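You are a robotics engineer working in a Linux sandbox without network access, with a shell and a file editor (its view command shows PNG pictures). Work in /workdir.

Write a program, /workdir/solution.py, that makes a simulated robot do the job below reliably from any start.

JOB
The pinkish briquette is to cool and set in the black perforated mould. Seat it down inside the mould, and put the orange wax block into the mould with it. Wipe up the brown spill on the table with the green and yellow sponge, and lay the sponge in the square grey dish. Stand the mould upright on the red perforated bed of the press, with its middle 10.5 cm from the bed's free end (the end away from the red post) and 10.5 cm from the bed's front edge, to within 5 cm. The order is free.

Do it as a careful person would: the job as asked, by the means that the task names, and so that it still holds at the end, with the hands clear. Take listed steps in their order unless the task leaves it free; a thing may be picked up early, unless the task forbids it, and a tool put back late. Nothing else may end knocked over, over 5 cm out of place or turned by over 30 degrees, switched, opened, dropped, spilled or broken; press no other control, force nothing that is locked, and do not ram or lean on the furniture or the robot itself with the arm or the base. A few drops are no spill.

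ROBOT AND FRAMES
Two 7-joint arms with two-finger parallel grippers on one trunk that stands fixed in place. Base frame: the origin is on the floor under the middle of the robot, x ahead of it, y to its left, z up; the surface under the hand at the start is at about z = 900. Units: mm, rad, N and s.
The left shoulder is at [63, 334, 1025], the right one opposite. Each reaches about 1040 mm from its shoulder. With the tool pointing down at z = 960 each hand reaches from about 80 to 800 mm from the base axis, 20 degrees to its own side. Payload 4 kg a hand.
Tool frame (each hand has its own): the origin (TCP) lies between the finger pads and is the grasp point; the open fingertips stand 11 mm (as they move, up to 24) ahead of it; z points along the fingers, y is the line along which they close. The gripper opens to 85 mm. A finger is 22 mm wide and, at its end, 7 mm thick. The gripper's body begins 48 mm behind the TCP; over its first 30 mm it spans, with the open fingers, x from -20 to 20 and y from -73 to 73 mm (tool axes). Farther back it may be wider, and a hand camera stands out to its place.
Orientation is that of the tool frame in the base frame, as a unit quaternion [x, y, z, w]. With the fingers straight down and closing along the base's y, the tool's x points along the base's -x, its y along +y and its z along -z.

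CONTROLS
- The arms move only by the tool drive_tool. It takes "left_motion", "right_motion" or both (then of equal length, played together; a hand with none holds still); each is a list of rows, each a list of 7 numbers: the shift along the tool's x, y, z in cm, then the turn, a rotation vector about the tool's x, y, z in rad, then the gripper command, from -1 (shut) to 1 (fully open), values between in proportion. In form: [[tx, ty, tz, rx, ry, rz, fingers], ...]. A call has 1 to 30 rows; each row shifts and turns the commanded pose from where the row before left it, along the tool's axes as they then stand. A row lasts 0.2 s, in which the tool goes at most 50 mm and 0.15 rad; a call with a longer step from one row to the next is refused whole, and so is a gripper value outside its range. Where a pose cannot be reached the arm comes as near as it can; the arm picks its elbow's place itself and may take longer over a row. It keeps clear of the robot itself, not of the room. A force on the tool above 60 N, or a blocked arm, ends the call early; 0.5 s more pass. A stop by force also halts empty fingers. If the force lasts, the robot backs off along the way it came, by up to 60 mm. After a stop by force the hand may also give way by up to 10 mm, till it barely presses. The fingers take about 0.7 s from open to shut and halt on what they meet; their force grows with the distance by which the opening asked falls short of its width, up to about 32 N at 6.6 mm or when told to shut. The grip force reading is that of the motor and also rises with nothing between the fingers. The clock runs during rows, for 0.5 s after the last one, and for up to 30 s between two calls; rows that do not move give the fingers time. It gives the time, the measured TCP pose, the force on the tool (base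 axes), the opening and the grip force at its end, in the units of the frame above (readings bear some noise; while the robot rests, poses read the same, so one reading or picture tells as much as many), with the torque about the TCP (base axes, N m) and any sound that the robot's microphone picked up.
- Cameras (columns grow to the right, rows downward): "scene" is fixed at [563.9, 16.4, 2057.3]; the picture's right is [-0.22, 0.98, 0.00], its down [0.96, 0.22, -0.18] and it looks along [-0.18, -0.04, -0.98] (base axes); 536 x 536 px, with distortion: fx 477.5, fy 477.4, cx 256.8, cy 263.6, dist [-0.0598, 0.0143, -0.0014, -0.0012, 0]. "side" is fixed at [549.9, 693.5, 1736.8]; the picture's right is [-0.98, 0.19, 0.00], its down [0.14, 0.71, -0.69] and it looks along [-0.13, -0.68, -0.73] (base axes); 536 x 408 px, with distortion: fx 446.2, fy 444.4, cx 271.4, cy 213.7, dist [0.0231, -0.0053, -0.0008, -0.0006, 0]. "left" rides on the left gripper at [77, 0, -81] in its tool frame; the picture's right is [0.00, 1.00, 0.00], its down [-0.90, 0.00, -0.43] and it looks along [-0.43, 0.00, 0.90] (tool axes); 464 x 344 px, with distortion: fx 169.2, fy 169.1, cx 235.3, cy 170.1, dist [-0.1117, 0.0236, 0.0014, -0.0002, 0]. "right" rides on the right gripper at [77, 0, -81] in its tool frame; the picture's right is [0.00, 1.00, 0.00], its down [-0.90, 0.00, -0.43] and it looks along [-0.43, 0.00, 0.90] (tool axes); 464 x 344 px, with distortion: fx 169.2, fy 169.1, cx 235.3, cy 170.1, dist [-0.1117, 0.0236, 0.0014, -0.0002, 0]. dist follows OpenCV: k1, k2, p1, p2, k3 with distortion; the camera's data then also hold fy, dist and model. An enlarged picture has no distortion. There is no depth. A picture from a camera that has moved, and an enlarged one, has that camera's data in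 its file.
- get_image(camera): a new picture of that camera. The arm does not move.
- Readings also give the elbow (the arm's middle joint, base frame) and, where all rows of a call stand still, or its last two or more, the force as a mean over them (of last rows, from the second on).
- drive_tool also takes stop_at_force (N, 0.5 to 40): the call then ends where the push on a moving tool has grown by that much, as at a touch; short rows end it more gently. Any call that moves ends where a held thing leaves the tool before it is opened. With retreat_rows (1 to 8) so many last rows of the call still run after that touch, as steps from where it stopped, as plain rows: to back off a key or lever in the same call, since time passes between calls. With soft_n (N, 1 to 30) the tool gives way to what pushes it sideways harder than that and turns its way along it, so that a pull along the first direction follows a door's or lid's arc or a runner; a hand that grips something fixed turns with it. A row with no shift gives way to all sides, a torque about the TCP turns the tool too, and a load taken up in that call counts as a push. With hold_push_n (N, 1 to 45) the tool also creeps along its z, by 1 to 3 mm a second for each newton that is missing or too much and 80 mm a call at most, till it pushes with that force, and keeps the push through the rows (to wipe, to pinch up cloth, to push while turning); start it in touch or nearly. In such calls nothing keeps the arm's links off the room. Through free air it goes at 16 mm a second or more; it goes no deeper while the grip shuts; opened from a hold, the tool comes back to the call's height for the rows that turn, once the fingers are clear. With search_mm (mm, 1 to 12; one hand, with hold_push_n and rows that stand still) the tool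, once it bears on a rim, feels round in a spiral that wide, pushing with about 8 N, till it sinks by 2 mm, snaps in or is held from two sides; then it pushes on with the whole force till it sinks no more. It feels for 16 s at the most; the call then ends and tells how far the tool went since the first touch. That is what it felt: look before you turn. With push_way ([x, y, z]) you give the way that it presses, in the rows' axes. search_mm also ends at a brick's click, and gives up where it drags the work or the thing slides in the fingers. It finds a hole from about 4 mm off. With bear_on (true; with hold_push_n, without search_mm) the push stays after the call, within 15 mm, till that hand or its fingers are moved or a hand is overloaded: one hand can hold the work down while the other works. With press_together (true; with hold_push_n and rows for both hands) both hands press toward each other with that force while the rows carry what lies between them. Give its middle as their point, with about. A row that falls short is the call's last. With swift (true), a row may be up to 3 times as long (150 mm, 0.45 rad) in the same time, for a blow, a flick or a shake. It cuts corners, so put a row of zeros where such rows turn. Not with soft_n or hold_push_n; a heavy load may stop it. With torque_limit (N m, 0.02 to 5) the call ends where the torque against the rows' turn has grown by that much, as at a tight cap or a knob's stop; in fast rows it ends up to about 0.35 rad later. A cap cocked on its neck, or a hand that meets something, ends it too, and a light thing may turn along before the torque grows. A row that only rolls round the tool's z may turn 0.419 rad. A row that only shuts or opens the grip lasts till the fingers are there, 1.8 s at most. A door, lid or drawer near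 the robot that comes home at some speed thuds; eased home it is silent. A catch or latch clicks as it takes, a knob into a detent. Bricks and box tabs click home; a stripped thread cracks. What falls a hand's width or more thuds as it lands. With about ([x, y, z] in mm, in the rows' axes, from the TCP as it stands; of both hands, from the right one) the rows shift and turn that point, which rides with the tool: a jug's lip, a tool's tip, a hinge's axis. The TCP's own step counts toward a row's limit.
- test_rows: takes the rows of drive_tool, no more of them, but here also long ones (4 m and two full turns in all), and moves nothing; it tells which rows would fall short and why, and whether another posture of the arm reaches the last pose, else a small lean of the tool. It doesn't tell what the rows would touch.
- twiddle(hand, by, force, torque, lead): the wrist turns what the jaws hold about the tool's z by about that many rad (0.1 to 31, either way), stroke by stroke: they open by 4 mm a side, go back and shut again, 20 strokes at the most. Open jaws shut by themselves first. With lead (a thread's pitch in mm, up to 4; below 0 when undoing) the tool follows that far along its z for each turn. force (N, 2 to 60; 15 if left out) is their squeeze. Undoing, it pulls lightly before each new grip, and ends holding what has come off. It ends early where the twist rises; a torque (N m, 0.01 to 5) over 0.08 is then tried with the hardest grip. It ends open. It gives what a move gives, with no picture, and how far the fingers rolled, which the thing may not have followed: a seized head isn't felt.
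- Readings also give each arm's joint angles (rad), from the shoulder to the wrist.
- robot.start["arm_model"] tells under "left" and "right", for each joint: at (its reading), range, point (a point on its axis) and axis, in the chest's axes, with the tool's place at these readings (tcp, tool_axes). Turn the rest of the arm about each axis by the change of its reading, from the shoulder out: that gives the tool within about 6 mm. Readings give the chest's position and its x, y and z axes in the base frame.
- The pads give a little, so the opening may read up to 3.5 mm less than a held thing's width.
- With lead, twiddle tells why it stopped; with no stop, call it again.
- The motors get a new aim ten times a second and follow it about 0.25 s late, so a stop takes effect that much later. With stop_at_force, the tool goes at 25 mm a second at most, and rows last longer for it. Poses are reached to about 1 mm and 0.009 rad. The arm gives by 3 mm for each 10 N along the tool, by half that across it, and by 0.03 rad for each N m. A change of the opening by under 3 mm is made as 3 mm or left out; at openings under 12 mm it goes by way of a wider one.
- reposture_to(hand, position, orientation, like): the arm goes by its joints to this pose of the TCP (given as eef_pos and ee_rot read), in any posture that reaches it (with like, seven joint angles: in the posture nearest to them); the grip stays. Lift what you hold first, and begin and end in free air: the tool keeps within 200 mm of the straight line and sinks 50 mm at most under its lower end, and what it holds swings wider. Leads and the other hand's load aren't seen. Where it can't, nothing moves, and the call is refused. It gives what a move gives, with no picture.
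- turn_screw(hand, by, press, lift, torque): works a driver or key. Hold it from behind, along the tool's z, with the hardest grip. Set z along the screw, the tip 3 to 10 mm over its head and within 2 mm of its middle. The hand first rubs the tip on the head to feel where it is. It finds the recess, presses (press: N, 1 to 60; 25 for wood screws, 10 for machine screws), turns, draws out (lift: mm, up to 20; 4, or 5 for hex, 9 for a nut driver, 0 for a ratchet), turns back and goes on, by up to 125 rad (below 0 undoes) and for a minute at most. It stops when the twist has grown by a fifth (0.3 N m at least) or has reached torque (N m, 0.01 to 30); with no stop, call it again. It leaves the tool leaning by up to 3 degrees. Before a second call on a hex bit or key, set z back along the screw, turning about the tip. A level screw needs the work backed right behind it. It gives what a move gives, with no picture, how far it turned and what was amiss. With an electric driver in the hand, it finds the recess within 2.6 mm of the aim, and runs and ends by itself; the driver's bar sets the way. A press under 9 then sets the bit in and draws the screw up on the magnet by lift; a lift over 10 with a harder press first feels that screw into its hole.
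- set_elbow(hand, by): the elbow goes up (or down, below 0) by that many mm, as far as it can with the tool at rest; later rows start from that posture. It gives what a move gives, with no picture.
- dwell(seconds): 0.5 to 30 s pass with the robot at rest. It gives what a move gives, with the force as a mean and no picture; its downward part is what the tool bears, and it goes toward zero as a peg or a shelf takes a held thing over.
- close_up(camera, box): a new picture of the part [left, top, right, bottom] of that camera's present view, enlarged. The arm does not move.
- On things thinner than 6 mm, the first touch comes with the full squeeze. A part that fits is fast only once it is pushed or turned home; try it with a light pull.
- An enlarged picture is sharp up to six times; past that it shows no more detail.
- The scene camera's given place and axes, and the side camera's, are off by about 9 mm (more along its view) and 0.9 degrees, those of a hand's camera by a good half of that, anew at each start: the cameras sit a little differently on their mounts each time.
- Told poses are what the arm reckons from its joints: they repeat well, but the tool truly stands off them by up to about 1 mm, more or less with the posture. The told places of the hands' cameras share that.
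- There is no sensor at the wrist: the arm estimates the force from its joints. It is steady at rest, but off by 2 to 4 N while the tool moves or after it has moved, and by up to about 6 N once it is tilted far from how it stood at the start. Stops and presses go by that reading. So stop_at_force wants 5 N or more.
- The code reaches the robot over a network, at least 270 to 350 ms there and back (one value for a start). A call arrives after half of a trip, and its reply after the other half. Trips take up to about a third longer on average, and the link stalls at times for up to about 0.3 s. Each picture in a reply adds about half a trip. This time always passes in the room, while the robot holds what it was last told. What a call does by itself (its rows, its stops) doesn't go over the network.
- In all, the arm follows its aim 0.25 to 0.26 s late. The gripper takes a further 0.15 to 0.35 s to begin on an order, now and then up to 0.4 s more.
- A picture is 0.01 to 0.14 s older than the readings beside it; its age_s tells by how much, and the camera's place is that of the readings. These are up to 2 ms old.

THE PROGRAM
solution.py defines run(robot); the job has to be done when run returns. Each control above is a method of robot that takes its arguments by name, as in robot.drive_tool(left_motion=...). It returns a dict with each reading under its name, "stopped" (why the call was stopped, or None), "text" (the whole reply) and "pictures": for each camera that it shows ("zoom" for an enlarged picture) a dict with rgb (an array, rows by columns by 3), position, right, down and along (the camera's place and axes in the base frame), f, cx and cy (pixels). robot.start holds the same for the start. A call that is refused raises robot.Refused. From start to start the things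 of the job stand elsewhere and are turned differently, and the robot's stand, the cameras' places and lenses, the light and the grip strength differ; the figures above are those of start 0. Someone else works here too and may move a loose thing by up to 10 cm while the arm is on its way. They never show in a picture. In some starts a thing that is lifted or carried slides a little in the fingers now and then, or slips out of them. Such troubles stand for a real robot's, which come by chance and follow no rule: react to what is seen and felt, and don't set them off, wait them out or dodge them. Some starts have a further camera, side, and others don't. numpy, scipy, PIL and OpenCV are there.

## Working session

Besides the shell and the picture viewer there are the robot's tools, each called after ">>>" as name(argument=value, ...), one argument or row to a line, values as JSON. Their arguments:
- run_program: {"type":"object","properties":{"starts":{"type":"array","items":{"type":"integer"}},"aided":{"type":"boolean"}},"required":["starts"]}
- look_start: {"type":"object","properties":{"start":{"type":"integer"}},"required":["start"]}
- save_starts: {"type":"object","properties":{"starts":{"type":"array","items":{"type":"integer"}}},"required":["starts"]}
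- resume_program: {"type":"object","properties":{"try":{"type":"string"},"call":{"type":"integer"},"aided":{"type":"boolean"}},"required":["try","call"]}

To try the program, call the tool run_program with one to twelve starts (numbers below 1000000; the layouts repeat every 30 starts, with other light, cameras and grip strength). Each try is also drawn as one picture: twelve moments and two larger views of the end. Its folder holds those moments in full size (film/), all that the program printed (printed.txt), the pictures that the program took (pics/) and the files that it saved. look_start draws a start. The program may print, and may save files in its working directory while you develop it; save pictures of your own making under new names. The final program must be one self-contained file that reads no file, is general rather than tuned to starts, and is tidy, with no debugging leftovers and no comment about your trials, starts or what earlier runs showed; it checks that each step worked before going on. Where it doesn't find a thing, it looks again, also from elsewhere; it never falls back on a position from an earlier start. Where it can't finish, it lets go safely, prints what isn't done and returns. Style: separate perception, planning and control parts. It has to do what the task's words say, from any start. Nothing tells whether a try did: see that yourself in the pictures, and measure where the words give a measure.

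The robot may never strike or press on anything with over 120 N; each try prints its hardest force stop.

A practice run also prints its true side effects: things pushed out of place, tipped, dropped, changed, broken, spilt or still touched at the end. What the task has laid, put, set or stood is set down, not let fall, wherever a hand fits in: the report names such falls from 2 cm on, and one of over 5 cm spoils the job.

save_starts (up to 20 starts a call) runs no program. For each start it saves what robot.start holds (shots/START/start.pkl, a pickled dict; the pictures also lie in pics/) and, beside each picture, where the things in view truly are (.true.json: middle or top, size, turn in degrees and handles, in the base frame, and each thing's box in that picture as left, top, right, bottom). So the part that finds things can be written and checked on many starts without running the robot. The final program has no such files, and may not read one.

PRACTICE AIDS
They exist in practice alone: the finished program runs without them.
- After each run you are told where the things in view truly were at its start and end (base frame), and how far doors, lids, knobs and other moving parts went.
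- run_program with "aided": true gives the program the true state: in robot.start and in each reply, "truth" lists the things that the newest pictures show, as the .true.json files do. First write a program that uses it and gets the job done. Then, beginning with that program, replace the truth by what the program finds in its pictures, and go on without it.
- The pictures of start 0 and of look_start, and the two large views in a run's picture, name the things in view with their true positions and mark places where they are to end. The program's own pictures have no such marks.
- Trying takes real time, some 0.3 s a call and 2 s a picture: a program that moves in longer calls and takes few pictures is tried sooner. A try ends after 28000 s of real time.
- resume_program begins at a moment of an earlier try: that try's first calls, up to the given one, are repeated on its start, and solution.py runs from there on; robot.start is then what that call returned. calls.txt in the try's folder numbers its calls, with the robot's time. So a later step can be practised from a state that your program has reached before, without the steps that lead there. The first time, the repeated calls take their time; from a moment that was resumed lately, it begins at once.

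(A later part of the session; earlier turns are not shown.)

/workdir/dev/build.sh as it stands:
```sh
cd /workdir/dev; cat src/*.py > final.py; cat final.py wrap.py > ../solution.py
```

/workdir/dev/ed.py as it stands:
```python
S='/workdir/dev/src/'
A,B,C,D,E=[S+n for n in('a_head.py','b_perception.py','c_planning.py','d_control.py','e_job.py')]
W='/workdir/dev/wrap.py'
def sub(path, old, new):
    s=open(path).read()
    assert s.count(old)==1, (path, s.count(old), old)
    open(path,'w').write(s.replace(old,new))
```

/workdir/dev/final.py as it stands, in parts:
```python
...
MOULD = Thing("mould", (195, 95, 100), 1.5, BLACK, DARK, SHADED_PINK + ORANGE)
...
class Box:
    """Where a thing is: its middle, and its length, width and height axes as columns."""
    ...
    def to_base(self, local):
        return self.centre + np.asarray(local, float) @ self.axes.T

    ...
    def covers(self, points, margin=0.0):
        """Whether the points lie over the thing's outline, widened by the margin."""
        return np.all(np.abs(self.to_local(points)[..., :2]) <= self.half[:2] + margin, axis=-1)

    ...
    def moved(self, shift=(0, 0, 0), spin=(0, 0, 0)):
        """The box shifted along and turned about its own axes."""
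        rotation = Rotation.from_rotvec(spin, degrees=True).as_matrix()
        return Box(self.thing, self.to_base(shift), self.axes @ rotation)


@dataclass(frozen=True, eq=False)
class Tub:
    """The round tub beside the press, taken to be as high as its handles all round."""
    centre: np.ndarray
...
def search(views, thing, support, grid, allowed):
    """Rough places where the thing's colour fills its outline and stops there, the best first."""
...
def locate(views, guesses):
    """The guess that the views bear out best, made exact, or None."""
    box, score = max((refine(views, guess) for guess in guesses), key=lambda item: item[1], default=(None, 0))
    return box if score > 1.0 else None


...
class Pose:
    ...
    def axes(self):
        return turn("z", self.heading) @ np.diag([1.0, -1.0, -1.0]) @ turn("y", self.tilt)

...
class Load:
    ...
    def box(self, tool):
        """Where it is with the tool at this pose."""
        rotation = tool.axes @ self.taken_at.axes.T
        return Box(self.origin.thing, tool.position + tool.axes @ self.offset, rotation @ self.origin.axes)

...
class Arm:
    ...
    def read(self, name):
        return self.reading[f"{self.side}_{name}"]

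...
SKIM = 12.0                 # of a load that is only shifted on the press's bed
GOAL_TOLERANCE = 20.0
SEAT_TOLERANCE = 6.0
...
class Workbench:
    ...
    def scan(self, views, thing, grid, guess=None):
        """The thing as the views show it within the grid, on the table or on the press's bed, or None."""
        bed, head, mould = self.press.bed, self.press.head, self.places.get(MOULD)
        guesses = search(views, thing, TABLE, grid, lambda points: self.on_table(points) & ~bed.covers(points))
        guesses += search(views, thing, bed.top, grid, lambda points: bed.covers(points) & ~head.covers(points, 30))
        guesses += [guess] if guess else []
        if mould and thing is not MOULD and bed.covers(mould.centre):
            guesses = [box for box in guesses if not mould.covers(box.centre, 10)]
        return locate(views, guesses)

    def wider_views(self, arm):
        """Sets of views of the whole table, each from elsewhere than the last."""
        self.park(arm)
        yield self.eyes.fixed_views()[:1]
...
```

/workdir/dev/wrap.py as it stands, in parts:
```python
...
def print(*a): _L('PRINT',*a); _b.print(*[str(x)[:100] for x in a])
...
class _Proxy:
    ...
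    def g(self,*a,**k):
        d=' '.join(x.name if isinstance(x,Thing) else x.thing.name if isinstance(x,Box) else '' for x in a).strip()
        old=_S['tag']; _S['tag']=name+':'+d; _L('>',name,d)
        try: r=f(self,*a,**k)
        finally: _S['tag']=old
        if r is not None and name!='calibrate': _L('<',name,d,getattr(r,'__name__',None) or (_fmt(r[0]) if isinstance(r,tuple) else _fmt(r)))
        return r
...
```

>>> run_program(
  starts=[74,137,138,139,150,151,152,153,154,155,156,157],
  aided=true,
)

```text
start 74: the program ran to its end; ended at 451 s after 236 calls; force stops 0; side effects: none; picture: runs/031_start74/film.png
truly, at the start (base frame, mm): wet paper briquette middle [341.0, 403.0, 928.0], turned 15.0 degrees; briquette mould middle [427.0, 131.0, 950.0], turned -1.0 degrees; wax block middle [540.0, 300.0, 911.0], turned -90.0 degrees; sponge middle [531.0, -276.0, 916.0]; clip dish middle [538.0, -419.0, 912.0], turned 25.0 degrees; press loading bed top [730.0, 205.0, 945.0], turned -90.0 degrees; briquette press ram middle [730.0, -45.0, 1092.0], slid to 0.0 (shut -2.0, open 50.0); briquette press lever middle [730.0, 140.0, 1324.0], turned to -0.0 degrees (shut 0.0, open 38.0)
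truly, at the end (base frame, mm): wet paper briquette middle [730.0, 224.0, 977.0], turned 90.0 degrees; briquette mould middle [729.0, 204.0, 995.0], turned 90.0 degrees; wax block middle [729.0, 224.0, 1017.0], turned -180.0 degrees; sponge middle [541.0, -418.0, 920.0]; clip dish middle [538.0, -419.0, 912.0], turned 25.0 degrees; press loading bed top [730.0, 205.0, 945.0], turned -90.0 degrees; rubber glove middle [560.0, 563.0, 1028.0], its own corners [[597.0, 617.0, 973.0], [605.0, 519.0, 973.0], [535.0, 530.0, 952.0], [524.0, 608.0, 975.0]], 35% lying open; rubber glove middle [595.0, 692.0, 1026.0], its own corners [[596.0, 745.0, 979.0], [540.0, 667.0, 981.0], [595.0, 639.0, 959.0], [642.0, 704.0, 942.0]], 32% lying open
truly, parts that move: briquette press ram slides from -2 (shut) to 50 (open) mm: 0 at the start, 0 to 0 on the way, 0 at the end; briquette press lever turns from 0 (shut) to 38 (open) degrees: -0 at the start, -0 to -0 on the way, -0 at the end; wipes tub lid turns from 0 (shut) to 120 (open) degrees: -0 at the start, -0 to -0 on the way, -0 at the end

start 137: the program ran to its end; ended at 401 s after 215 calls; force stops 0; side effects: none; picture: runs/031_start137/film.png
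truly, at the start (base frame, mm): wet paper briquette middle [440.0, 320.0, 928.0], turned 0.0 degrees; briquette mould middle [472.0, 87.0, 950.0], turned 177.0 degrees; wax block middle [540.0, 250.0, 911.0], turned -90.0 degrees; sponge middle [330.0, -194.0, 916.0]; clip dish middle [566.0, -414.0, 912.0], turned 21.0 degrees; press loading bed top [730.0, 155.0, 945.0], turned -90.0 degrees; briquette press ram middle [730.0, -95.0, 1092.0], slid to 0.0 (shut -2.0, open 50.0); rubber glove middle [560.0, 513.0, 1028.0], its own corners [[597.0, 567.0, 973.0], [605.0, 469.0, 973.0], [535.0, 480.0, 952.0], [524.0, 558.0, 975.0]], 35% lying open; briquette press lever middle [730.0, 90.0, 1324.0], turned to -0.0 degrees (shut 0.0, open 38.0)
truly, at the end (base frame, mm): wet paper briquette middle [725.0, 150.0, 977.0], turned -91.0 degrees; briquette mould middle [724.0, 173.0, 995.0], turned -90.0 degrees; wax block middle [726.0, 151.0, 1017.0], turned 179.0 degrees; sponge middle [567.0, -412.0, 920.0]; clip dish middle [566.0, -414.0, 912.0], turned 21.0 degrees; press loading bed top [730.0, 155.0, 945.0], turned -90.0 degrees; rubber glove middle [560.0, 513.0, 1028.0], its own corners [[597.0, 567.0, 973.0], [605.0, 469.0, 973.0], [535.0, 480.0, 952.0], [524.0, 558.0, 975.0]], 35% lying open; rubber glove middle [595.0, 642.0, 1026.0], its own corners [[596.0, 695.0, 979.0], [540.0, 617.0, 981.0], [595.0, 589.0, 959.0], [642.0, 654.0, 942.0]], 32% lying open
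truly, parts that move: briquette press ram slides from -2 (shut) to 50 (open) mm: 0 at the start, 0 to 0 on the way, 0 at the end; briquette press lever turns from 0 (shut) to 38 (open) degrees: -0 at the start, -0 to -0 on the way, -0 at the end; wipes tub lid turns from 0 (shut) to 120 (open) degrees: -0 at the start, -0 to -0 on the way, -0 at the end

start 138: the program ran to its end; ended at 449 s after 231 calls; force stops 0; side effects: none; picture: runs/031_start138/film.png
truly, at the start (base frame, mm): wet paper briquette middle [390.0, 320.0, 928.0], turned 0.0 degrees; briquette mould middle [400.0, 80.0, 950.0], turned 0.0 degrees; wax block middle [490.0, 250.0, 911.0], turned -90.0 degrees; sponge middle [287.0, -329.0, 916.0]; clip dish middle [626.0, -445.0, 912.0], turned 134.0 degrees; press loading bed top [680.0, 155.0, 945.0], turned -90.0 degrees; briquette press ram middle [680.0, -95.0, 1092.0], slid to 0.0 (shut -2.0, open 50.0); briquette press lever middle [680.0, 90.0, 1324.0], turned to -0.0 degrees (shut 0.0, open 38.0); rubber glove middle [510.0, 513.0, 1028.0], its own corners [[547.0, 567.0, 973.0], [555.0, 469.0, 973.0], [485.0, 480.0, 952.0], [474.0, 558.0, 975.0]], 35% lying open
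truly, at the end (base frame, mm): wet paper briquette middle [675.0, 169.0, 977.0], turned -90.0 degrees; briquette mould middle [676.0, 153.0, 995.0], turned 90.0 degrees; wax block middle [679.0, 172.0, 1017.0], turned -180.0 degrees; sponge middle [625.0, -446.0, 920.0]; clip dish middle [626.0, -445.0, 912.0], turned 134.0 degrees; press loading bed top [680.0, 155.0, 945.0], turned -90.0 degrees; rubber glove middle [510.0, 513.0, 1028.0], its own corners [[547.0, 567.0, 973.0], [555.0, 469.0, 973.0], [485.0, 480.0, 952.0], [474.0, 558.0, 975.0]], 35% lying open; rubber glove middle [545.0, 642.0, 1026.0], its own corners [[546.0, 695.0, 979.0], [490.0, 617.0, 981.0], [545.0, 589.0, 959.0], [592.0, 654.0, 942.0]], 32% lying open; pulp wad middle [615.0, 550.0, 952.0], turned -54.0 degrees; wax marker middle [562.0, -624.0, 913.0], turned -158.0 degrees; pulp wad middle [645.0, 455.0, 952.0], turned -83.0 degrees
truly, parts that move: briquette press ram slides from -2 (shut) to 50 (open) mm: 0 at the start, 0 to 0 on the way, 0 at the end; briquette press lever turns from 0 (shut) to 38 (open) degrees: -0 at the start, -0 to -0 on the way, -0 at the end; wipes tub lid turns from 0 (shut) to 120 (open) degrees: -0 at the start, -0 to -0 on the way, -0 at the end

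start 139: the program ran to its end; ended at 423 s after 219 calls; force stops 0; side effects: none; picture: runs/031_start139/film.png
truly, at the start (base frame, mm): wet paper briquette middle [440.0, 270.0, 928.0], turned 0.0 degrees; briquette mould middle [384.0, 3.0, 950.0], turned 77.0 degrees; wax block middle [540.0, 200.0, 911.0], turned -90.0 degrees; sponge middle [425.0, -414.0, 916.0]; clip dish middle [678.0, -447.0, 912.0], turned 80.0 degrees; press loading bed top [730.0, 105.0, 945.0], turned -90.0 degrees; briquette press lever middle [730.0, 40.0, 1324.0], turned to -0.0 degrees (shut 0.0, open 38.0); briquette press ram middle [730.0, -145.0, 1092.0], slid to 0.0 (shut -2.0, open 50.0); rubber glove middle [560.0, 463.0, 1028.0], its own corners [[597.0, 517.0, 973.0], [605.0, 419.0, 973.0], [535.0, 430.0, 952.0], [524.0, 508.0, 975.0]], 35% lying open
truly, at the end (base frame, mm): wet paper briquette middle [725.0, 125.0, 977.0], turned -89.0 degrees; briquette mould middle [726.0, 105.0, 995.0], turned 90.0 degrees; wax block middle [726.0, 124.0, 1017.0], turned -180.0 degrees; sponge middle [682.0, -448.0, 920.0]; clip dish middle [678.0, -447.0, 912.0], turned 80.0 degrees; press loading bed top [730.0, 105.0, 945.0], turned -90.0 degrees; rubber glove middle [560.0, 463.0, 1028.0], its own corners [[597.0, 517.0, 973.0], [605.0, 419.0, 973.0], [535.0, 430.0, 952.0], [524.0, 508.0, 975.0]], 35% lying open; rubber glove middle [595.0, 592.0, 1026.0], its own corners [[596.0, 645.0, 979.0], [539.0, 567.0, 981.0], [595.0, 539.0, 959.0], [642.0, 604.0, 942.0]], 32% lying open
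truly, parts that move: briquette press lever turns from 0 (shut) to 38 (open) degrees: -0 at the start, -0 to -0 on the way, -0 at the end; briquette press ram slides from -2 (shut) to 50 (open) mm: 0 at the start, 0 to 0 on the way, 0 at the end; wipes tub lid turns from 0 (shut) to 120 (open) degrees: -0 at the start, -0 to -0 on the way, -0 at the end

start 150: the program ran to its end; ended at 494 s after 279 calls; force stops 0; side effects: none; picture: runs/031_start150/film.png
truly, at the start (base frame, mm): wet paper briquette middle [287.0, 326.0, 928.0], turned -7.0 degrees; briquette mould middle [401.0, 49.0, 950.0], turned -94.0 degrees; wax block middle [490.0, 250.0, 911.0], turned -90.0 degrees; sponge middle [273.0, -99.0, 916.0]; clip dish middle [516.0, -374.0, 912.0], turned 11.0 degrees; press loading bed top [680.0, 155.0, 945.0], turned -90.0 degrees; briquette press ram middle [680.0, -95.0, 1092.0], slid to 0.0 (shut -2.0, open 50.0); briquette press lever middle [680.0, 90.0, 1324.0], turned to -0.0 degrees (shut 0.0, open 38.0); rubber glove middle [510.0, 513.0, 1028.0], its own corners [[547.0, 567.0, 973.0], [555.0, 469.0, 973.0], [485.0, 480.0, 952.0], [474.0, 558.0, 975.0]], 35% lying open
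truly, at the end (base frame, mm): wet paper briquette middle [681.0, 190.0, 977.0], turned 90.0 degrees; briquette mould middle [681.0, 213.0, 995.0], turned -91.0 degrees; wax block middle [682.0, 192.0, 1017.0], turned 179.0 degrees; sponge middle [515.0, -374.0, 920.0]; clip dish middle [516.0, -374.0, 912.0], turned 11.0 degrees; press loading bed top [680.0, 155.0, 945.0], turned -90.0 degrees; rubber glove middle [510.0, 513.0, 1028.0], its own corners [[547.0, 567.0, 973.0], [555.0, 469.0, 973.0], [485.0, 480.0, 952.0], [474.0, 558.0, 975.0]], 35% lying open; rubber glove middle [545.0, 642.0, 1026.0], its own corners [[546.0, 695.0, 979.0], [490.0, 617.0, 981.0], [545.0, 589.0, 959.0], [592.0, 654.0, 942.0]], 32% lying open; pulp wad middle [615.0, 550.0, 952.0], turned -54.0 degrees; wax marker middle [562.0, -624.0, 913.0], turned -158.0 degrees; pulp wad middle [645.0, 455.0, 952.0], turned -83.0 degrees
truly, parts that move: briquette press ram slides from -2 (shut) to 50 (open) mm: 0 at the start, 0 to 0 on the way, 0 at the end; briquette press lever turns from 0 (shut) to 38 (open) degrees: -0 at the start, -0 to -0 on the way, -0 at the end; wipes tub lid turns from 0 (shut) to 120 (open) degrees: -0 at the start, -0 to -0 on the way, -0 at the end
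Setback in 'insert the briquette': the mould is not where it stood
Setback in 'stand the mould': the left hand met something on its way

start 151: the program ran to its end; ended at 436 s after 231 calls; force stops 0; side effects: none; picture: runs/031_start151/film.png
truly, at the start (base frame, mm): wet paper briquette middle [421.0, 430.0, 928.0], turned 171.0 degrees; briquette mould middle [488.0, 90.0, 950.0], turned -77.0 degrees; wax block middle [590.0, 300.0, 911.0], turned -90.0 degrees; sponge middle [452.0, -264.0, 916.0]; clip dish middle [437.0, -408.0, 912.0], turned 85.0 degrees; press loading bed top [780.0, 205.0, 945.0], turned -90.0 degrees; briquette press ram middle [780.0, -45.0, 1092.0], slid to 0.0 (shut -2.0, open 50.0)
truly, at the end (base frame, mm): wet paper briquette middle [777.0, 204.0, 977.0], turned 89.0 degrees; briquette mould middle [776.0, 225.0, 995.0], turned -91.0 degrees; wax block middle [777.0, 204.0, 1017.0], turned 179.0 degrees; sponge middle [437.0, -408.0, 920.0]; clip dish middle [437.0, -408.0, 912.0], turned 85.0 degrees; press loading bed top [780.0, 205.0, 945.0], turned -90.0 degrees; rubber glove middle [610.0, 563.0, 1028.0], its own corners [[647.0, 617.0, 973.0], [655.0, 519.0, 973.0], [585.0, 530.0, 952.0], [574.0, 608.0, 975.0]], 35% lying open
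truly, parts that move: briquette press ram slides from -2 (shut) to 50 (open) mm: 0 at the start, 0 to 0 on the way, 0 at the end; briquette press lever turns from 0 (shut) to 38 (open) degrees: -0 at the start, -0 to -0 on the way, -0 at the end
Setback in 'stand the mould': stopped in row 3 (left hand): the held thing left the tool; the comman

start 152: the program ran to its end; ended at 465 s after 240 calls; force stops 0; side effects: none; picture: runs/031_start152/film.png
truly, at the start (base frame, mm): wet paper briquette middle [399.0, 298.0, 928.0], turned -34.0 degrees; briquette mould middle [392.0, 73.0, 950.0], turned -1.0 degrees; wax block middle [590.0, 250.0, 911.0], turned -90.0 degrees; sponge middle [565.0, -248.0, 916.0]; clip dish middle [489.0, -498.0, 912.0], turned -120.0 degrees; press loading bed top [780.0, 155.0, 945.0], turned -90.0 degrees
truly, at the end (base frame, mm): wet paper briquette middle [777.0, 172.0, 977.0], turned -90.0 degrees; briquette mould middle [778.0, 153.0, 995.0], turned 90.0 degrees; wax block middle [780.0, 172.0, 1017.0], turned 180.0 degrees; sponge middle [489.0, -498.0, 920.0]; clip dish middle [489.0, -498.0, 912.0], turned -120.0 degrees; press loading bed top [780.0, 155.0, 945.0], turned -90.0 degrees; rubber glove middle [610.0, 513.0, 1028.0], its own corners [[647.0, 567.0, 973.0], [655.0, 469.0, 973.0], [585.0, 480.0, 952.0], [574.0, 558.0, 975.0]], 35% lying open; rubber glove middle [645.0, 642.0, 1026.0], its own corners [[646.0, 695.0, 979.0], [590.0, 617.0, 981.0], [645.0, 589.0, 959.0], [692.0, 654.0, 942.0]], 32% lying open
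truly, parts that move: briquette press ram slides from -2 (shut) to 50 (open) mm: 0 at the start, 0 to 0 on the way, 0 at the end; briquette press lever turns from 0 (shut) to 38 (open) degrees: -0 at the start, -0 to -0 on the way, -0 at the end; wipes tub lid turns from 0 (shut) to 120 (open) degrees: -0 at the start, -0 to -0 on the way, -0 at the end
Setback in 'stand the mould': stopped in row 3 (left hand): the held thing left the tool; the comman

start 153: the program ran to its end; ended at 393 s after 219 calls; force stops 0; side effects: none; picture: runs/031_start153/film.png
truly, at the start (base frame, mm): wet paper briquette middle [328.0, 379.0, 928.0], turned 5.0 degrees; briquette mould middle [428.0, 127.0, 950.0], turned -89.0 degrees; wax block middle [540.0, 250.0, 911.0], turned -90.0 degrees; sponge middle [512.0, -272.0, 916.0]; clip dish middle [519.0, -458.0, 912.0], turned 69.0 degrees; press loading bed top [730.0, 155.0, 945.0], turned -90.0 degrees; briquette press lever middle [730.0, 90.0, 1324.0], turned to -0.0 degrees (shut 0.0, open 38.0); briquette press ram middle [730.0, -95.0, 1092.0], slid to 0.0 (shut -2.0, open 50.0)
truly, at the end (base frame, mm): wet paper briquette middle [727.0, 148.0, 977.0], turned 90.0 degrees; briquette mould middle [728.0, 172.0, 995.0], turned -90.0 degrees; wax block middle [729.0, 150.0, 1017.0], turned 179.0 degrees; sponge middle [518.0, -458.0, 920.0]; clip dish middle [519.0, -458.0, 912.0], turned 69.0 degrees; press loading bed top [730.0, 155.0, 945.0], turned -90.0 degrees; rubber glove middle [560.0, 513.0, 1028.0], its own corners [[597.0, 567.0, 973.0], [605.0, 469.0, 973.0], [535.0, 480.0, 952.0], [524.0, 558.0, 975.0]], 35% lying open; rubber glove middle [595.0, 642.0,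 1026.0], its own corners [[596.0, 695.0, 979.0], [540.0, 617.0, 981.0], [595.0, 589.0, 959.0], [642.0, 654.0, 942.0]], 32% lying open
truly, parts that move: briquette press lever turns from 0 (shut) to 38 (open) degrees: -0 at the start, -0 to -0 on the way, -0 at the end; briquette press ram slides from -2 (shut) to 50 (open) mm: 0 at the start, 0 to 0 on the way, 0 at the end; wipes tub lid turns from 0 (shut) to 120 (open) degrees: -0 at the start, -0 to -0 on the way, -0 at the end

start 154: the program ran to its end; ended at 395 s after 218 calls; force stops 0; side effects: none; picture: runs/031_start154/film.png
truly, at the start (base frame, mm): wet paper briquette middle [367.0, 249.0, 928.0], turned 165.0 degrees; briquette mould middle [455.0, 27.0, 950.0], turned 97.0 degrees; wax block middle [540.0, 200.0, 911.0], turned -90.0 degrees; sponge middle [381.0, -336.0, 916.0]; clip dish middle [712.0, -401.0, 912.0], turned 31.0 degrees; press loading bed top [730.0, 105.0, 945.0], turned -90.0 degrees; briquette press lever middle [730.0, 40.0, 1324.0], turned to -0.0 degrees (shut 0.0, open 38.0); briquette press ram middle [730.0, -145.0, 1092.0], slid to 0.0 (shut -2.0, open 50.0); rubber glove middle [560.0, 463.0, 1028.0], its own corners [[597.0, 517.0, 973.0], [605.0, 419.0, 973.0], [535.0, 430.0, 952.0], [524.0, 508.0, 975.0]], 35% lying open
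truly, at the end (base frame, mm): wet paper briquette middle [729.0, 124.0, 977.0], turned 89.0 degrees; briquette mould middle [727.0, 103.0, 995.0], turned 90.0 degrees; wax block middle [726.0, 123.0, 1017.0], turned -180.0 degrees; sponge middle [711.0, -402.0, 920.0]; clip dish middle [712.0, -401.0, 912.0], turned 31.0 degrees; press loading bed top [730.0, 105.0, 945.0], turned -90.0 degrees; rubber glove middle [560.0, 463.0, 1028.0], its own corners [[597.0, 517.0, 973.0], [605.0, 419.0, 973.0], [535.0, 430.0, 952.0], [524.0, 508.0, 975.0]], 35% lying open; rubber glove middle [595.0, 592.0, 1026.0], its own corners [[596.0, 645.0, 979.0], [540.0, 567.0, 981.0], [595.0, 539.0, 959.0], [642.0, 604.0, 942.0]], 32% lying open
truly, parts that move: briquette press lever turns from 0 (shut) to 38 (open) degrees: -0 at the start, -0 to -0 on the way, -0 at the end; briquette press ram slides from -2 (shut) to 50 (open) mm: 0 at the start, 0 to 0 on the way, 0 at the end; wipes tub lid turns from 0 (shut) to 120 (open) degrees: -0 at the start, -0 to -0 on the way, -0 at the end

start 155: the program ran to its end; ended at 398 s after 216 calls; force stops 0; side effects: none; picture: runs/031_start155/film.png
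truly, at the start (base frame, mm): wet paper briquette middle [440.0, 320.0, 928.0], turned 0.0 degrees; briquette mould middle [388.0, 63.0, 950.0], turned 167.0 degrees; wax block middle [540.0, 250.0, 911.0], turned -90.0 degrees; sponge middle [389.0, -372.0, 916.0]; clip dish middle [656.0, -423.0, 912.0], turned 6.0 degrees; press loading bed top [730.0, 155.0, 945.0], turned -90.0 degrees; briquette press lever middle [730.0, 90.0, 1324.0], turned to -0.0 degrees (shut 0.0, open 38.0); briquette press ram middle [730.0, -95.0, 1092.0], slid to 0.0 (shut -2.0, open 50.0)
truly, at the end (base frame, mm): wet paper briquette middle [725.0, 173.0, 977.0], turned -89.0 degrees; briquette mould middle [727.0, 153.0, 995.0], turned 90.0 degrees; wax block middle [727.0, 173.0, 1017.0], turned 180.0 degrees; sponge middle [656.0, -423.0, 920.0]; clip dish middle [656.0, -423.0, 912.0], turned 6.0 degrees; press loading bed top [730.0, 155.0, 945.0], turned -90.0 degrees; rubber glove middle [560.0, 513.0, 1028.0], its own corners [[597.0, 567.0, 973.0], [605.0, 469.0, 973.0], [535.0, 480.0, 952.0], [524.0, 558.0, 975.0]], 35% lying open; rubber glove middle [595.0, 642.0, 1026.0], its own corners [[596.0, 695.0, 979.0], [540.0, 617.0, 981.0], [595.0, 589.0, 959.0], [642.0, 654.0, 942.0]], 32% lying open
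truly, parts that move: briquette press lever turns from 0 (shut) to 38 (open) degrees: -0 at the start, -0 to -0 on the way, -0 at the end; briquette press ram slides from -2 (shut) to 50 (open) mm: 0 at the start, 0 to 0 on the way, 0 at the end; wipes tub lid turns from 0 (shut) to 120 (open) degrees: -0 at the start, -0 to -0 on the way, -0 at the end

start 156: the program ran to its end; ended at 423 s after 227 calls; force stops 0; side effects: none; picture: runs/031_start156/film.png
truly, at the start (base frame, mm): wet paper briquette middle [302.0, 330.0, 928.0], turned -3.0 degrees; briquette mould middle [400.0, 80.0, 950.0], turned 0.0 degrees; wax block middle [490.0, 250.0, 911.0], turned -90.0 degrees; sponge middle [457.0, -270.0, 916.0]; clip dish middle [631.0, -368.0, 912.0], turned 166.0 degrees; press loading bed top [680.0, 155.0, 945.0], turned -90.0 degrees; briquette press ram middle [680.0, -95.0, 1092.0], slid to 0.0 (shut -2.0, open 50.0); briquette press lever middle [680.0, 90.0, 1324.0], turned to -0.0 degrees (shut 0.0, open 38.0); rubber glove middle [510.0, 513.0, 1028.0], its own corners [[547.0, 567.0, 973.0], [555.0, 469.0, 973.0], [485.0, 480.0, 952.0], [474.0, 558.0, 975.0]], 35% lying open
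truly, at the end (base frame, mm): wet paper briquette middle [677.0, 171.0, 977.0], turned 89.0 degrees; briquette mould middle [675.0, 152.0, 995.0], turned 90.0 degrees; wax block middle [678.0, 172.0, 1017.0], turned 179.0 degrees; sponge middle [629.0, -368.0, 920.0]; clip dish middle [631.0, -368.0, 912.0], turned 166.0 degrees; press loading bed top [680.0, 155.0, 945.0], turned -90.0 degrees; rubber glove middle [510.0, 513.0, 1028.0], its own corners [[547.0, 567.0, 973.0], [555.0, 469.0, 973.0], [485.0, 480.0, 952.0], [474.0, 558.0, 975.0]], 35% lying open; rubber glove middle [545.0, 642.0, 1026.0], its own corners [[546.0, 695.0, 979.0], [490.0, 617.0, 981.0], [545.0, 589.0, 959.0], [592.0, 654.0, 942.0]], 32% lying open; pulp wad middle [615.0, 550.0, 952.0], turned -54.0 degrees; wax marker middle [562.0, -624.0, 913.0], turned -158.0 degrees; pulp wad middle [645.0, 455.0, 952.0], turned -83.0 degrees
truly, parts that move: briquette press ram slides from -2 (shut) to 50 (open) mm: 0 at the start, 0 to 0 on the way, 0 at the end; briquette press lever turns from 0 (shut) to 38 (open) degrees: -0 at the start, -0 to -0 on the way, -0 at the end; wipes tub lid turns from 0 (shut) to 120 (open) degrees: -0 at the start, -0 to -0 on the way, -0 at the end

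start 157: the program ran to its end; ended at 392 s after 212 calls; force stops 0; side effects: none; picture: runs/031_start157/film.png
truly, at the start (base frame, mm): wet paper briquette middle [440.0, 270.0, 928.0], turned 0.0 degrees; briquette mould middle [406.0, 32.0, 950.0], turned 99.0 degrees; wax block middle [540.0, 200.0, 911.0], turned -90.0 degrees; sponge middle [371.0, -318.0, 916.0]; clip dish middle [544.0, -453.0, 912.0], turned -125.0 degrees; press loading bed top [730.0, 105.0, 945.0], turned -90.0 degrees; briquette press ram middle [730.0, -145.0, 1092.0], slid to 0.0 (shut -2.0, open 50.0); briquette press lever middle [730.0, 40.0, 1324.0], turned to -0.0 degrees (shut 0.0, open 38.0); rubber glove middle [560.0, 463.0, 1028.0], its own corners [[597.0, 517.0, 973.0], [605.0, 419.0, 973.0], [535.0, 430.0, 952.0], [524.0, 508.0, 975.0]], 35% lying open
truly, at the end (base frame, mm): wet paper briquette middle [728.0, 122.0, 977.0], turned -91.0 degrees; briquette mould middle [728.0, 104.0, 995.0], turned 89.0 degrees; wax block middle [730.0, 122.0, 1017.0], turned 179.0 degrees; sponge middle [546.0, -453.0, 920.0]; clip dish middle [544.0, -453.0, 912.0], turned -125.0 degrees; press loading bed top [730.0, 105.0, 945.0], turned -90.0 degrees; rubber glove middle [560.0, 463.0, 1028.0], its own corners [[597.0, 517.0, 973.0], [605.0, 419.0, 973.0], [535.0, 430.0, 952.0], [524.0, 508.0, 975.0]], 35% lying open; rubber glove middle [595.0, 592.0, 1026.0], its own corners [[596.0, 645.0, 979.0], [540.0, 567.0, 981.0], [595.0, 539.0, 959.0], [642.0, 604.0, 942.0]], 32% lying open
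truly, parts that move: briquette press ram slides from -2 (shut) to 50 (open) mm: 0 at the start, 0 to 0 on the way, 0 at the end; briquette press lever turns from 0 (shut) to 38 (open) degrees: -0 at the start, -0 to -0 on the way, -0 at the end; wipes tub lid turns from 0 (shut) to 120 (open) degrees: -0 at the start, -0 to -0 on the way, -0 at the end
```

```bash
cd /workdir; grep -vE 'refine' runs/031_start150/log.txt | awk '/mould filling/{c++} c>=1' | cut -c1-175 | grep -vE '^> (find|examine|hover|take)|^< (find|hover)' | sed -n '1,84p'; echo ....; grep -E '^< examine mould|^< inspect_press' runs/031_start150/log.txt | cut -c1-120
```

```text
      mould filling 0.74
PRINT Setback in 'insert the briquette': the mould is not where it stood
> recover 
   #82 t=152 l rows 2  p [ 514.2  153.5 1121.5] h 0 F [0.4, -1.4, -8.5] open 80.0 28.5 q [ 0.5  0.1 -0.1  1.7  0.4  0.9 -0.8] 
   #83 t=153 l rows 2  p [ 514.4  153.  1146.5] h 0 F [0.4, -1.3, -8.9] open 80.0 29.1 q [ 0.5  0.  -0.1  1.7  0.4  0.9 -0.7] 
   #84 t=155 l rows 5  p [ 406.9  154.3 1146.5] h 0 F [0.4, -1.9, -8.7] open 80.0 28.5 q [ 0.5 -0.2 -0.2  1.9  0.4  1.  -0.9] 
   #85 t=158 l rows 13  p [ 287.9  328.2 1007.7] h 263 F [0.5, 1.2, -8.1] open 80.0 28.9 q [ 1.6 -1.1  1.1  2.1  0.4  1.4  1. ] 
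   #86 t=160 l rows 1 {'stop_at_force': 12.0} p [286.7 326.8 993.7] h 263 F [-1.2, 0.6, -7.2] open 80.0 28.2 q [ 1.6 -1.2  1.1  2.1  0.5  1.3  1. ] 
   #87 t=163 l rows 24 {'stop_at_force': 6} p [286.9 326.5 962.2] h 263 F [0.4, 1.1, -7.8] open 80.0 28.9 q [ 1.6 -1.2  1.2  2.2  0.5  1.3  1. ] STOP stopped in row 10 (left h
> let_go 
   #88 t=165 l rows 2  p [286.9 326.5 962.3] h 263 F [0.4, 1.1, -0.6] open 85.2 0.1 q [ 1.6 -1.2  1.2  2.2  0.5  1.3  1. ] 
   #89 t=166 l rows 1  p [287.2 327.5 993.6] h 263 F [0.5, 2.3, -0.1] open 85.2 0.0 q [ 1.6 -1.1  1.1  2.1  0.5  1.3  1. ] 
   #90 t=168 l rows 3  p [ 286.8  326.9 1080. ] h 264 F [0.6, 1.5, 0.1] open 85.2 0.1 q [ 1.6 -1.   1.   1.9  0.3  1.5  1. ] 
> inspect_press 
   #91 t=171 l rows 13  p [ 406.3  152.4 1079.5] h -0 F [0.1, -1.9, -1.2] open 85.2 0.0 q [ 0.9 -0.1  0.2  1.9  0.3  1.  -0.8] 
   #92 t=172 l rows 1  p [ 406.2  153.4 1110.9] h -0 F [0.4, -0.1, -1.8] open 85.2 0.0 q [ 0.9 -0.1  0.2  1.8  0.3  1.1 -0.8] 
   #93 t=176 l rows 7  p [ 651.3  151.4 1110.8] h -0 F [0.4, -1.0, -0.5] open 85.2 0.2 q [ 0.6  0.4  0.3  1.2 -0.   1.1 -0.3] 
   #94 t=177 l rows 2  p [ 651.2  151.9 1110.1] h -0 F [0.5, -0.7, -0.8] open 85.2 0.0 q [ 0.6  0.4  0.3  1.2 -0.   1.1 -0.3] 
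   #95 picture left rec 19
   #96 t=180 l rows 2  p [ 665.6  193.4 1109.3] h -0 F [-1.0, -2.9, -0.6] open 85.2 0.0 q [ 0.5  0.4  0.3  1.2 -0.1  1.1 -0.2] 
   #97 t=181 l rows 2  p [ 665.9  194.2 1109.5] h -0 F [-0.9, -2.8, -0.8] open 85.2 0.0 q [ 0.5  0.4  0.3  1.2 -0.1  1.1 -0.2] 
   #98 picture left rec 20
< examine mould mould [683.3 193.1 995. ] yaw 179.7 ERR [ 1.3 -1.9  0. ] 179.7 tilt 0
< inspect_press  stand_the_mould
> stand_the_mould 
   #99 t=183 l rows 1  p [ 657.7  192.6 1110. ] h -1 F [-0.3, -1.8, -2.8] open 85.2 0.2 q [ 0.5  0.4  0.3  1.2 -0.1  1.1 -0.2] 
   #100 t=184 l rows 2  p [ 658.1  192.9 1109.9] h -1 F [-0.2, -1.8, -2.5] open 85.2 0.1 q [ 0.5  0.4  0.3  1.2 -0.1  1.1 -0.2] 
   #101 picture left rec 21
< examine mould mould [683.1 193.4 995. ] yaw 179.7 ERR [ 1.1 -1.6  0. ] 179.7 tilt 0
   #102 t=188 l rows 2  p [ 658.7  193.4 1110. ] h -1 F [-0.4, -1.9, -2.3] open 39.6 0.1 q [ 0.5  0.4  0.3  1.2 -0.1  1.1 -0.2] 
   #103 t=189 l rows 2  p [ 684.4  239.3 1109.3] h -0 F [-0.1, -1.0, -2.4] open 39.6 0.1 q [ 0.4  0.4  0.3  1.3 -0.1  0.9 -0.1] 
   #104 t=190 l rows 1 {'stop_at_force': 12.0} p [ 684.8  239.6 1091.6] h -0 F [-0.2, -1.4, -1.4] open 39.6 0.1 q [ 0.4  0.4  0.3  1.3 -0.1  0.9 -0.1] 
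> lies_still mould
   #105 t=192 l rows 2  p [ 684.8  239.7 1091.9] h -0 F [-0.3, -1.6, -1.4] open 39.6 0.0 q [ 0.4  0.4  0.3  1.3 -0.1  0.9 -0.1] 
   #106 picture left rec 22
< lies_still mould True
> lower 
   #107 t=193 l rows 1  p [ 684.   239.1 1090.8] h -0 F [0.4, -1.3, -1.6] open 39.6 0.0 q [ 0.4  0.4  0.3  1.3 -0.1  0.9 -0.1] 
   #108 t=198 l rows 18 {'stop_at_force': 8} p [ 685.8  238.1 1020.8] h -0 F [-0.2, -3.4, 1.4] open 39.1 0.1 q [ 0.4  0.5  0.3  1.5 -0.1  0.7 -0.1] 
   #109 t=200 l rows 2  p [ 685.5  239.6 1020. ] h -0 F [-0.5, 1.6, -0.7] open 4.0 25.5 q [ 0.4  0.5  0.3  1.5 -0.1  0.7 -0.1] 
   #110 t=201 l rows 2  p [ 685.5  239.2 1020. ] h -0 F [0.0, 1.6, -0.8] open 4.0 26.1 q [ 0.4  0.5  0.3  1.5 -0.1  0.7 -0.1] 
   #111 t=202 l rows 1  p [ 685.   238.9 1028.9] h -0 F [-0.8, -0.5, -10.4] open 4.0 26.0 q [ 0.4  0.5  0.3  1.5 -0.1  0.7 -0.1] 
> set_down 
   #112 t=203 l rows 1  p [ 685.5  239.7 1035.9] h -0 F [-0.5, -0.6, -10.5] open 4.0 25.8 q [ 0.4  0.4  0.3  1.5 -0.1  0.7 -0.1] 
   #113 t=204 l rows 2  p [ 679.   219.5 1041.2] h 0 F [-0.1, -1.7, 1.0] open 5.5 0.1 q [ 0.4  0.4  0.3  1.5 -0.1  0.7 -0.2] 
   #114 t=206 l rows 1 {'stop_at_force': 12.0} p [ 677.5  218.2 1036.4] h 0 F [1.3, -0.9, -2.7] open 4.0 26.1 q [ 0.4  0.4  0.3  1.5 -0.1  0.7 -0.2] STOP stopped in row 1 (lef
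PRINT Setback in 'stand the mould': the left hand met something on its way
> recover 
   #115 t=207 l rows 2  p [ 677.8  218.2 1036.8] h 0 F [0.2, -1.3, -4.6] open 4.0 26.5 q [ 0.4  0.4  0.3  1.5 -0.1  0.7 -0.2] 
   #116 t=208 l rows 2  p [ 678.5  218.8 1061.9] h 0 F [1.1, -1.1, -9.9] open 4.0 25.7 q [ 0.5  0.4  0.3  1.4 -0.   0.8 -0.2] 
   #117 t=210 l rows 2  p [ 678.8  219.4 1089.5] h 0 F [0.4, -1.6, -10.2] open 4.0 26.4 q [ 0.4  0.4  0.3  1.3 -0.1  0.9 -0.2] 
   #118 t=211 l rows 1  p [ 683.8  238.7 1090.5] h 0 F [-0.9, -0.4, -9.9] open 4.0 26.4 q [ 0.4  0.4  0.3  1.3 -0.1  0.9 -0.1] 
   #119 t=215 l rows 30 {'stop_at_force': 12} p [ 683.4  239.2 1036.6] h -0 F [0.5, -0.7, -5.0] open 4.0 26.1 q [ 0.4  0.4  0.3  1.5 -0.1  0.7 -0.1] STOP stopped in row 18 (le
> let_go 
   #120 t=217 l rows 2  p [ 683.3  239.  1036.7] h -0 F [-0.4, -0.8, -2.1] open 24.8 0.0 q [ 0.4  0.4  0.3  1.5 -0.1  0.7 -0.1] 
   #121 t=219 l rows 2  p [ 683.3  239.3 1096.5] h -0 F [-0.4, -1.8, -1.3] open 24.8 0.0 q [ 0.4  0.4  0.3  1.3 -0.1  0.9 -0.1] 
   #122 t=221 l rows 2  p [ 683.2  239.1 1097.3] h -0 F [-0.4, -1.7, -0.8] open 85.2 0.1 q [ 0.4  0.4  0.3  1.3 -0.1  0.9 -0.1] 
   #123 t=222 l rows 1  p [ 683.1  239.  1109.7] h -0 F [0.2, -0.7, -1.0] open 85.2 0.1 q [ 0.4  0.4  0.3  1.3 -0.1  0.9 -0.1] 
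> inspect_press 
   #124 t=223 l rows 2  p [ 655.7  192.4 1110. ] h -0 F [0.7, -1.9, -0.7] open 85.2 0.1 q [ 0.5  0.4  0.3  1.2 -0.   1.1 -0.2] 
   #125 t=224 l rows 2  p [ 655.6  193.2 1110.3] h -0 F [1.4, -1.4, -0.6] open 85.2 0.1 q [ 0.5  0.4  0.3  1.2 -0.   1.1 -0.2] 
   #126 picture left rec 23
< examine mould mould [682.1 191.4 995. ] yaw 179.6 ERR [ 1.5 -1.5  0. ] -179.4 tilt 0
   #127 t=227 l rows 2  p [ 655.6  193.2 1110.3] h -0 F [1.3, -1.5, -0.6] open 85.2 0.0 q [ 0.5  0.4  0.3  1.2 -0.   1.1 -0.2] 
   #128 picture left rec 24
      briq filling 0.00
< inspect_press  insert_the_briquette
> insert_the_briquette 
   #129 t=230 l rows 7  p [ 406.3  192.9 1110.5] h -0 F [1.4, -1.6, 0.5] open 85.2 0.0 q [ 0.7 -0.1  0.1  1.9  0.3  1.  -0.7] 
   #130 t=233 l rows 13  p [ 290.2  349.9 1080.4] h 264 F [-0.6, 0.6, 0.1] open 85.2 0.0 q [ 1.5 -0.8  1.   1.9  0.3  1.5  1.1] 
   #131 t=234 l rows 1 {'stop_at_force': 12.0} p [ 289.6  350.1 1067.7] h 264 F [0.3, 0.3, -0.8] open 85.2 0.1 q [ 1.5 -0.8  1.   1.9  0.3  1.5  1.1] 
   #132 t=236 l rows 2  p [ 289.7  350.1 1067.9] h 264 F [0.2, 0.2, -0.7] open 85.2 0.1 q [ 1.5 -0.8  1.   1.9  0.3  1.5  1.1] 
   #133 picture left rec 25
< examine briquette briquette [286.8 325.9 928.5] yaw 83.6 ERR [-0.1  0.2  0.5] 0.6 tilt 0
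   #134 t=238 l rows 2  p [ 286.6  327.3 1067.5] h 263 F [-1.5, 1.0, 0.3] open 85.2 0.0 q [ 1.5 -0.9  1.1  2.   0.2  1.4  1.2] 
   #135 t=242 l rows 2 {'stop_at_force': 12.0} p [286.8 327.2 992.8] h 264 F [-0.9, 0.2, 0.0] open 85.2 0.1 q [ 1.5 -1.   1.2  2.1  0.4  1.3  1.2] 
> lies_still briquette
   #136 t=243 l rows 2  p [286.8 327.3 992.8] h 264 F [-0.9, 0.1, 0.2] open 85.2 0.1 q [ 1.5 -1.   1.2  2.1  0.4  1.3  1.2] 
   #137 picture left rec 26
< lies_still briquette True
> lower 
   #138 t=245 l rows 1  p [287.3 328.1 992.7] h 264 F [-1.0, -0.1, -0.2] open 85.2 0.1 q [ 1.5 -1.   1.2  2.1  0.4  1.3  1.2] 
   #139 t=248 l rows 11 {'stop_at_force': 8} p [287.2 326.9 950.4] h 264 F [-1.1, 0.8, 0.5] open 85.2 0.1 q [ 1.5 -1.1  1.3  2.2  0.5  1.2  1.2] 
   #140 t=250 l rows 2  p [287.1 327.1 950.6] h 264 F [-0.1, 1.3, -0.1] open 80.0 28.5 q [ 1.5 -1.1  1.3  2.2  0.5  1.2  1.2] 
....
< inspect_press  stand_the_mould
< examine mould mould [400.8  28.  950. ] yaw -3.8 ERR [ 1.3 -0.9  0. ] 0.2 tilt 0
< examine mould mould [675.7 152.9 995. ] yaw -0.1 ERR [ 0.7 -1.1  0. ] -0.1 tilt 0
< inspect_press  insert_the_briquette
< examine mould mould [683.3 193.1 995. ] yaw 179.7 ERR [ 1.3 -1.9  0. ] 179.7 tilt 0
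< inspect_press  stand_the_mould
< examine mould mould [683.1 193.4 995. ] yaw 179.7 ERR [ 1.1 -1.6  0. ] 179.7 tilt 0
< examine mould mould [682.1 191.4 995. ] yaw 179.6 ERR [ 1.5 -1.5  0. ] -179.4 tilt 0
< inspect_press  insert_the_briquette
< examine mould mould [681.6 191.3 995. ] yaw 179.5 ERR [ 1.  -1.7  0. ] -179.5 tilt 0
< inspect_press  seat_the_briquette
< examine mould mould [681.7 191.4 995. ] yaw 179.6 ERR [ 1.1 -1.6  0. ] -179.4 tilt 0
< inspect_press  add_the_wax
< examine mould mould [681.3 191.4 995. ] yaw 179.6 ERR [ 0.7 -1.6  0. ] -179.4 tilt 0
< examine mould mould [681.9 191.4 995. ] yaw 179.6 ERR [ 1.3 -1.5  0. ] -179.4 tilt 0
```

```bash
cd /workdir/dev; python3 - <<'E'
from ed import *
sub(A,'''        return Box(self.thing, self.to_base(shift), self.axes @ rotation)
''','''        return Box(self.thing, self.to_base(shift), self.axes @ rotation)

    def facing_like(self, other):
        """The box, turned half round if its width axis points against the other's."""
        return self if self.axes[:, 1] @ other.axes[:, 1] >= 0 else self.moved(spin=(0, 0, 180))
''')
sub(E,'''            guesses = [box for box in guesses if not mould.covers(box.centre, 10)]
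        return locate(views, guesses)
''','''            guesses = [box for box in guesses if not mould.covers(box.centre, 10)]
        found = locate(views, guesses)
        if found and mould and thing is MOULD and bed.covers(found.centre):
            return found.facing_like(mould)     # against the press's dark mat its handle doesn't show
        return found
''')
sub(E,"GOAL_TOLERANCE = 20.0","GOAL_TOLERANCE = 15.0")
E
cd /workdir; sh dev/build.sh; awk 'length>120' dev/final.py
python3 - <<'E'
# how often was the handle side wrong, on the table and on the bed; and how far from the aim did the mould stand
import glob,re,collections,numpy as np
c=collections.Counter(); d=[]
for f in sorted(glob.glob('/workdir/runs/027_*/log.txt')+glob.glob('/workdir/runs/03[01]_*/log.txt')):
    s=open(f).read(); g=np.array(re.search(r'goal \[(.*?)\]',s)[1].split(),float)
    ms=re.findall(r'< examine mould mould \[(.*?)\] yaw (\S+) ERR \[.*?\] (\S+)',s)
    for p,y,e in ms:
        p=np.array(p.split(),float); bed=p[2]>970; c[('bed' if bed else 'table','wrong' if abs(float(e))>90 else 'ok')]+=1
    p,y,e=ms[-1]; p=np.array(p.split(),float); d.append(np.hypot(p[0]-g[0],p[1]-(g[1]-(20 if abs(float(y))<90 else 0))))
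print(c); print(np.sort(np.round(d,1)))
E
for k in 151 152; do grep -vE 'refine' runs/031_start$k/log.txt | grep -B3 -A14 'PRINT' | grep -E '#|examine mould m' | cut -c1-150 | sed -n '1,4p;$p'; grep '^< examine mould' runs/031_start$k/log.txt | head -3; done
```

```text
Counter({('bed', 'ok'): 176, ('table', 'ok'): 41, ('bed', 'wrong'): 7})
[ 0.4  0.4  0.5  0.8  0.9  1.   1.   1.1  1.2  1.4  1.4  1.5  1.5  1.5
  1.6  1.6  1.7  1.8  1.8  1.8  1.8  2.   2.2  2.2  2.5  2.5  2.7  2.8
  3.   3.2  3.4  3.5  3.6  4.   5.  19.3]
   #47 t=92 l rows 2  p [506.2  25.  999.6] h 13 F [0.2, -1.0, -8.7] open 3.8 31.8 q [ 1.3  0.4  0.6  1.6  0.2  0.8 -1.1] 
   #48 t=94 l rows 3  p [ 506.4   25.2 1057.3] h 13 F [-0.2, -1.2, 0.6] open 0.0 27.8 q [ 1.3  0.4  0.6  1.5  0.2  1.  -1. ] STOP stopped in row 3 (le
   #49 t=95 l rows 2  p [ 506.5   25.2 1057.2] h 13 F [-0.1, -1.0, 0.8] open 0.0 27.1 q [ 1.3  0.4  0.6  1.5  0.2  1.  -1. ] 
   #50 t=96 l rows 2  p [ 506.5   25.2 1057.2] h 13 F [-0.3, -0.9, 1.0] open 19.9 0.1 q [ 1.3  0.4  0.6  1.5  0.2  1.  -1. ] 
   #54 t=102 l rows 2  p [ 470.1   63.9 1109. ] h 13 F [-1.8, 0.4, 0.2] open 85.0 0.1 q [ 1.3  0.3  0.6  1.5  0.2  1.2 -1. ] 
< examine mould mould [494.8  70.5 950. ] yaw 13.1 ERR [ 2.3 -0.5  0. ] 0.1 tilt 0
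< examine mould mould [496.3  68.2 950. ] yaw 12.8 ERR [ 1.7 -0.7  0. ] -0.2 tilt 0
< examine mould mould [777.1 203.8 995. ] yaw -0.5 ERR [ 1.5 -1.2  0. ] 0.5 tilt 0
   #50 t=105 l rows 2  p [458.3  72.7 999.4] h 269 F [-0.1, 1.2, -10.6] open 3.9 36.3 q [-0.5  0.6 -1.2  1.7  0.2  0.9  0.9] 
   #51 t=106 l rows 3  p [ 459.5   72.  1058.4] h 269 F [-0.8, 2.0, -1.4] open 0.0 28.4 q [-0.5  0.6 -1.3  1.6  0.1  1.1  0.9] STOP stopped in row 3 (
   #52 t=108 l rows 2  p [ 459.5   72.  1058.1] h 269 F [-0.9, 2.2, -1.4] open 0.0 27.8 q [-0.5  0.6 -1.3  1.6  0.1  1.1  0.9] 
   #53 t=109 l rows 2  p [ 459.6   72.  1058.2] h 269 F [-0.9, 2.2, -1.5] open 19.9 0.1 q [-0.5  0.6 -1.3  1.6  0.1  1.1  0.9] 
   #57 t=115 l rows 2  p [ 414.1   98.8 1109.6] h 269 F [0.0, 0.8, -0.4] open 84.8 0.1 q [-0.7  0.4 -1.4  1.6  0.1  1.2  0.9] 
< examine mould mould [412.2  74.5 950. ] yaw 89.0 ERR [ 1.9 -0.2  0. ] 0.0 tilt 0
< examine mould mould [417.3  74.2 950. ] yaw 89.1 ERR [ 1.6 -1.3  0. ] 0.1 tilt 0
< examine mould mould [778.4 171.7 995. ] yaw -179.9 ERR [-0.4  1.3  0. ] 0.1 tilt 0
```

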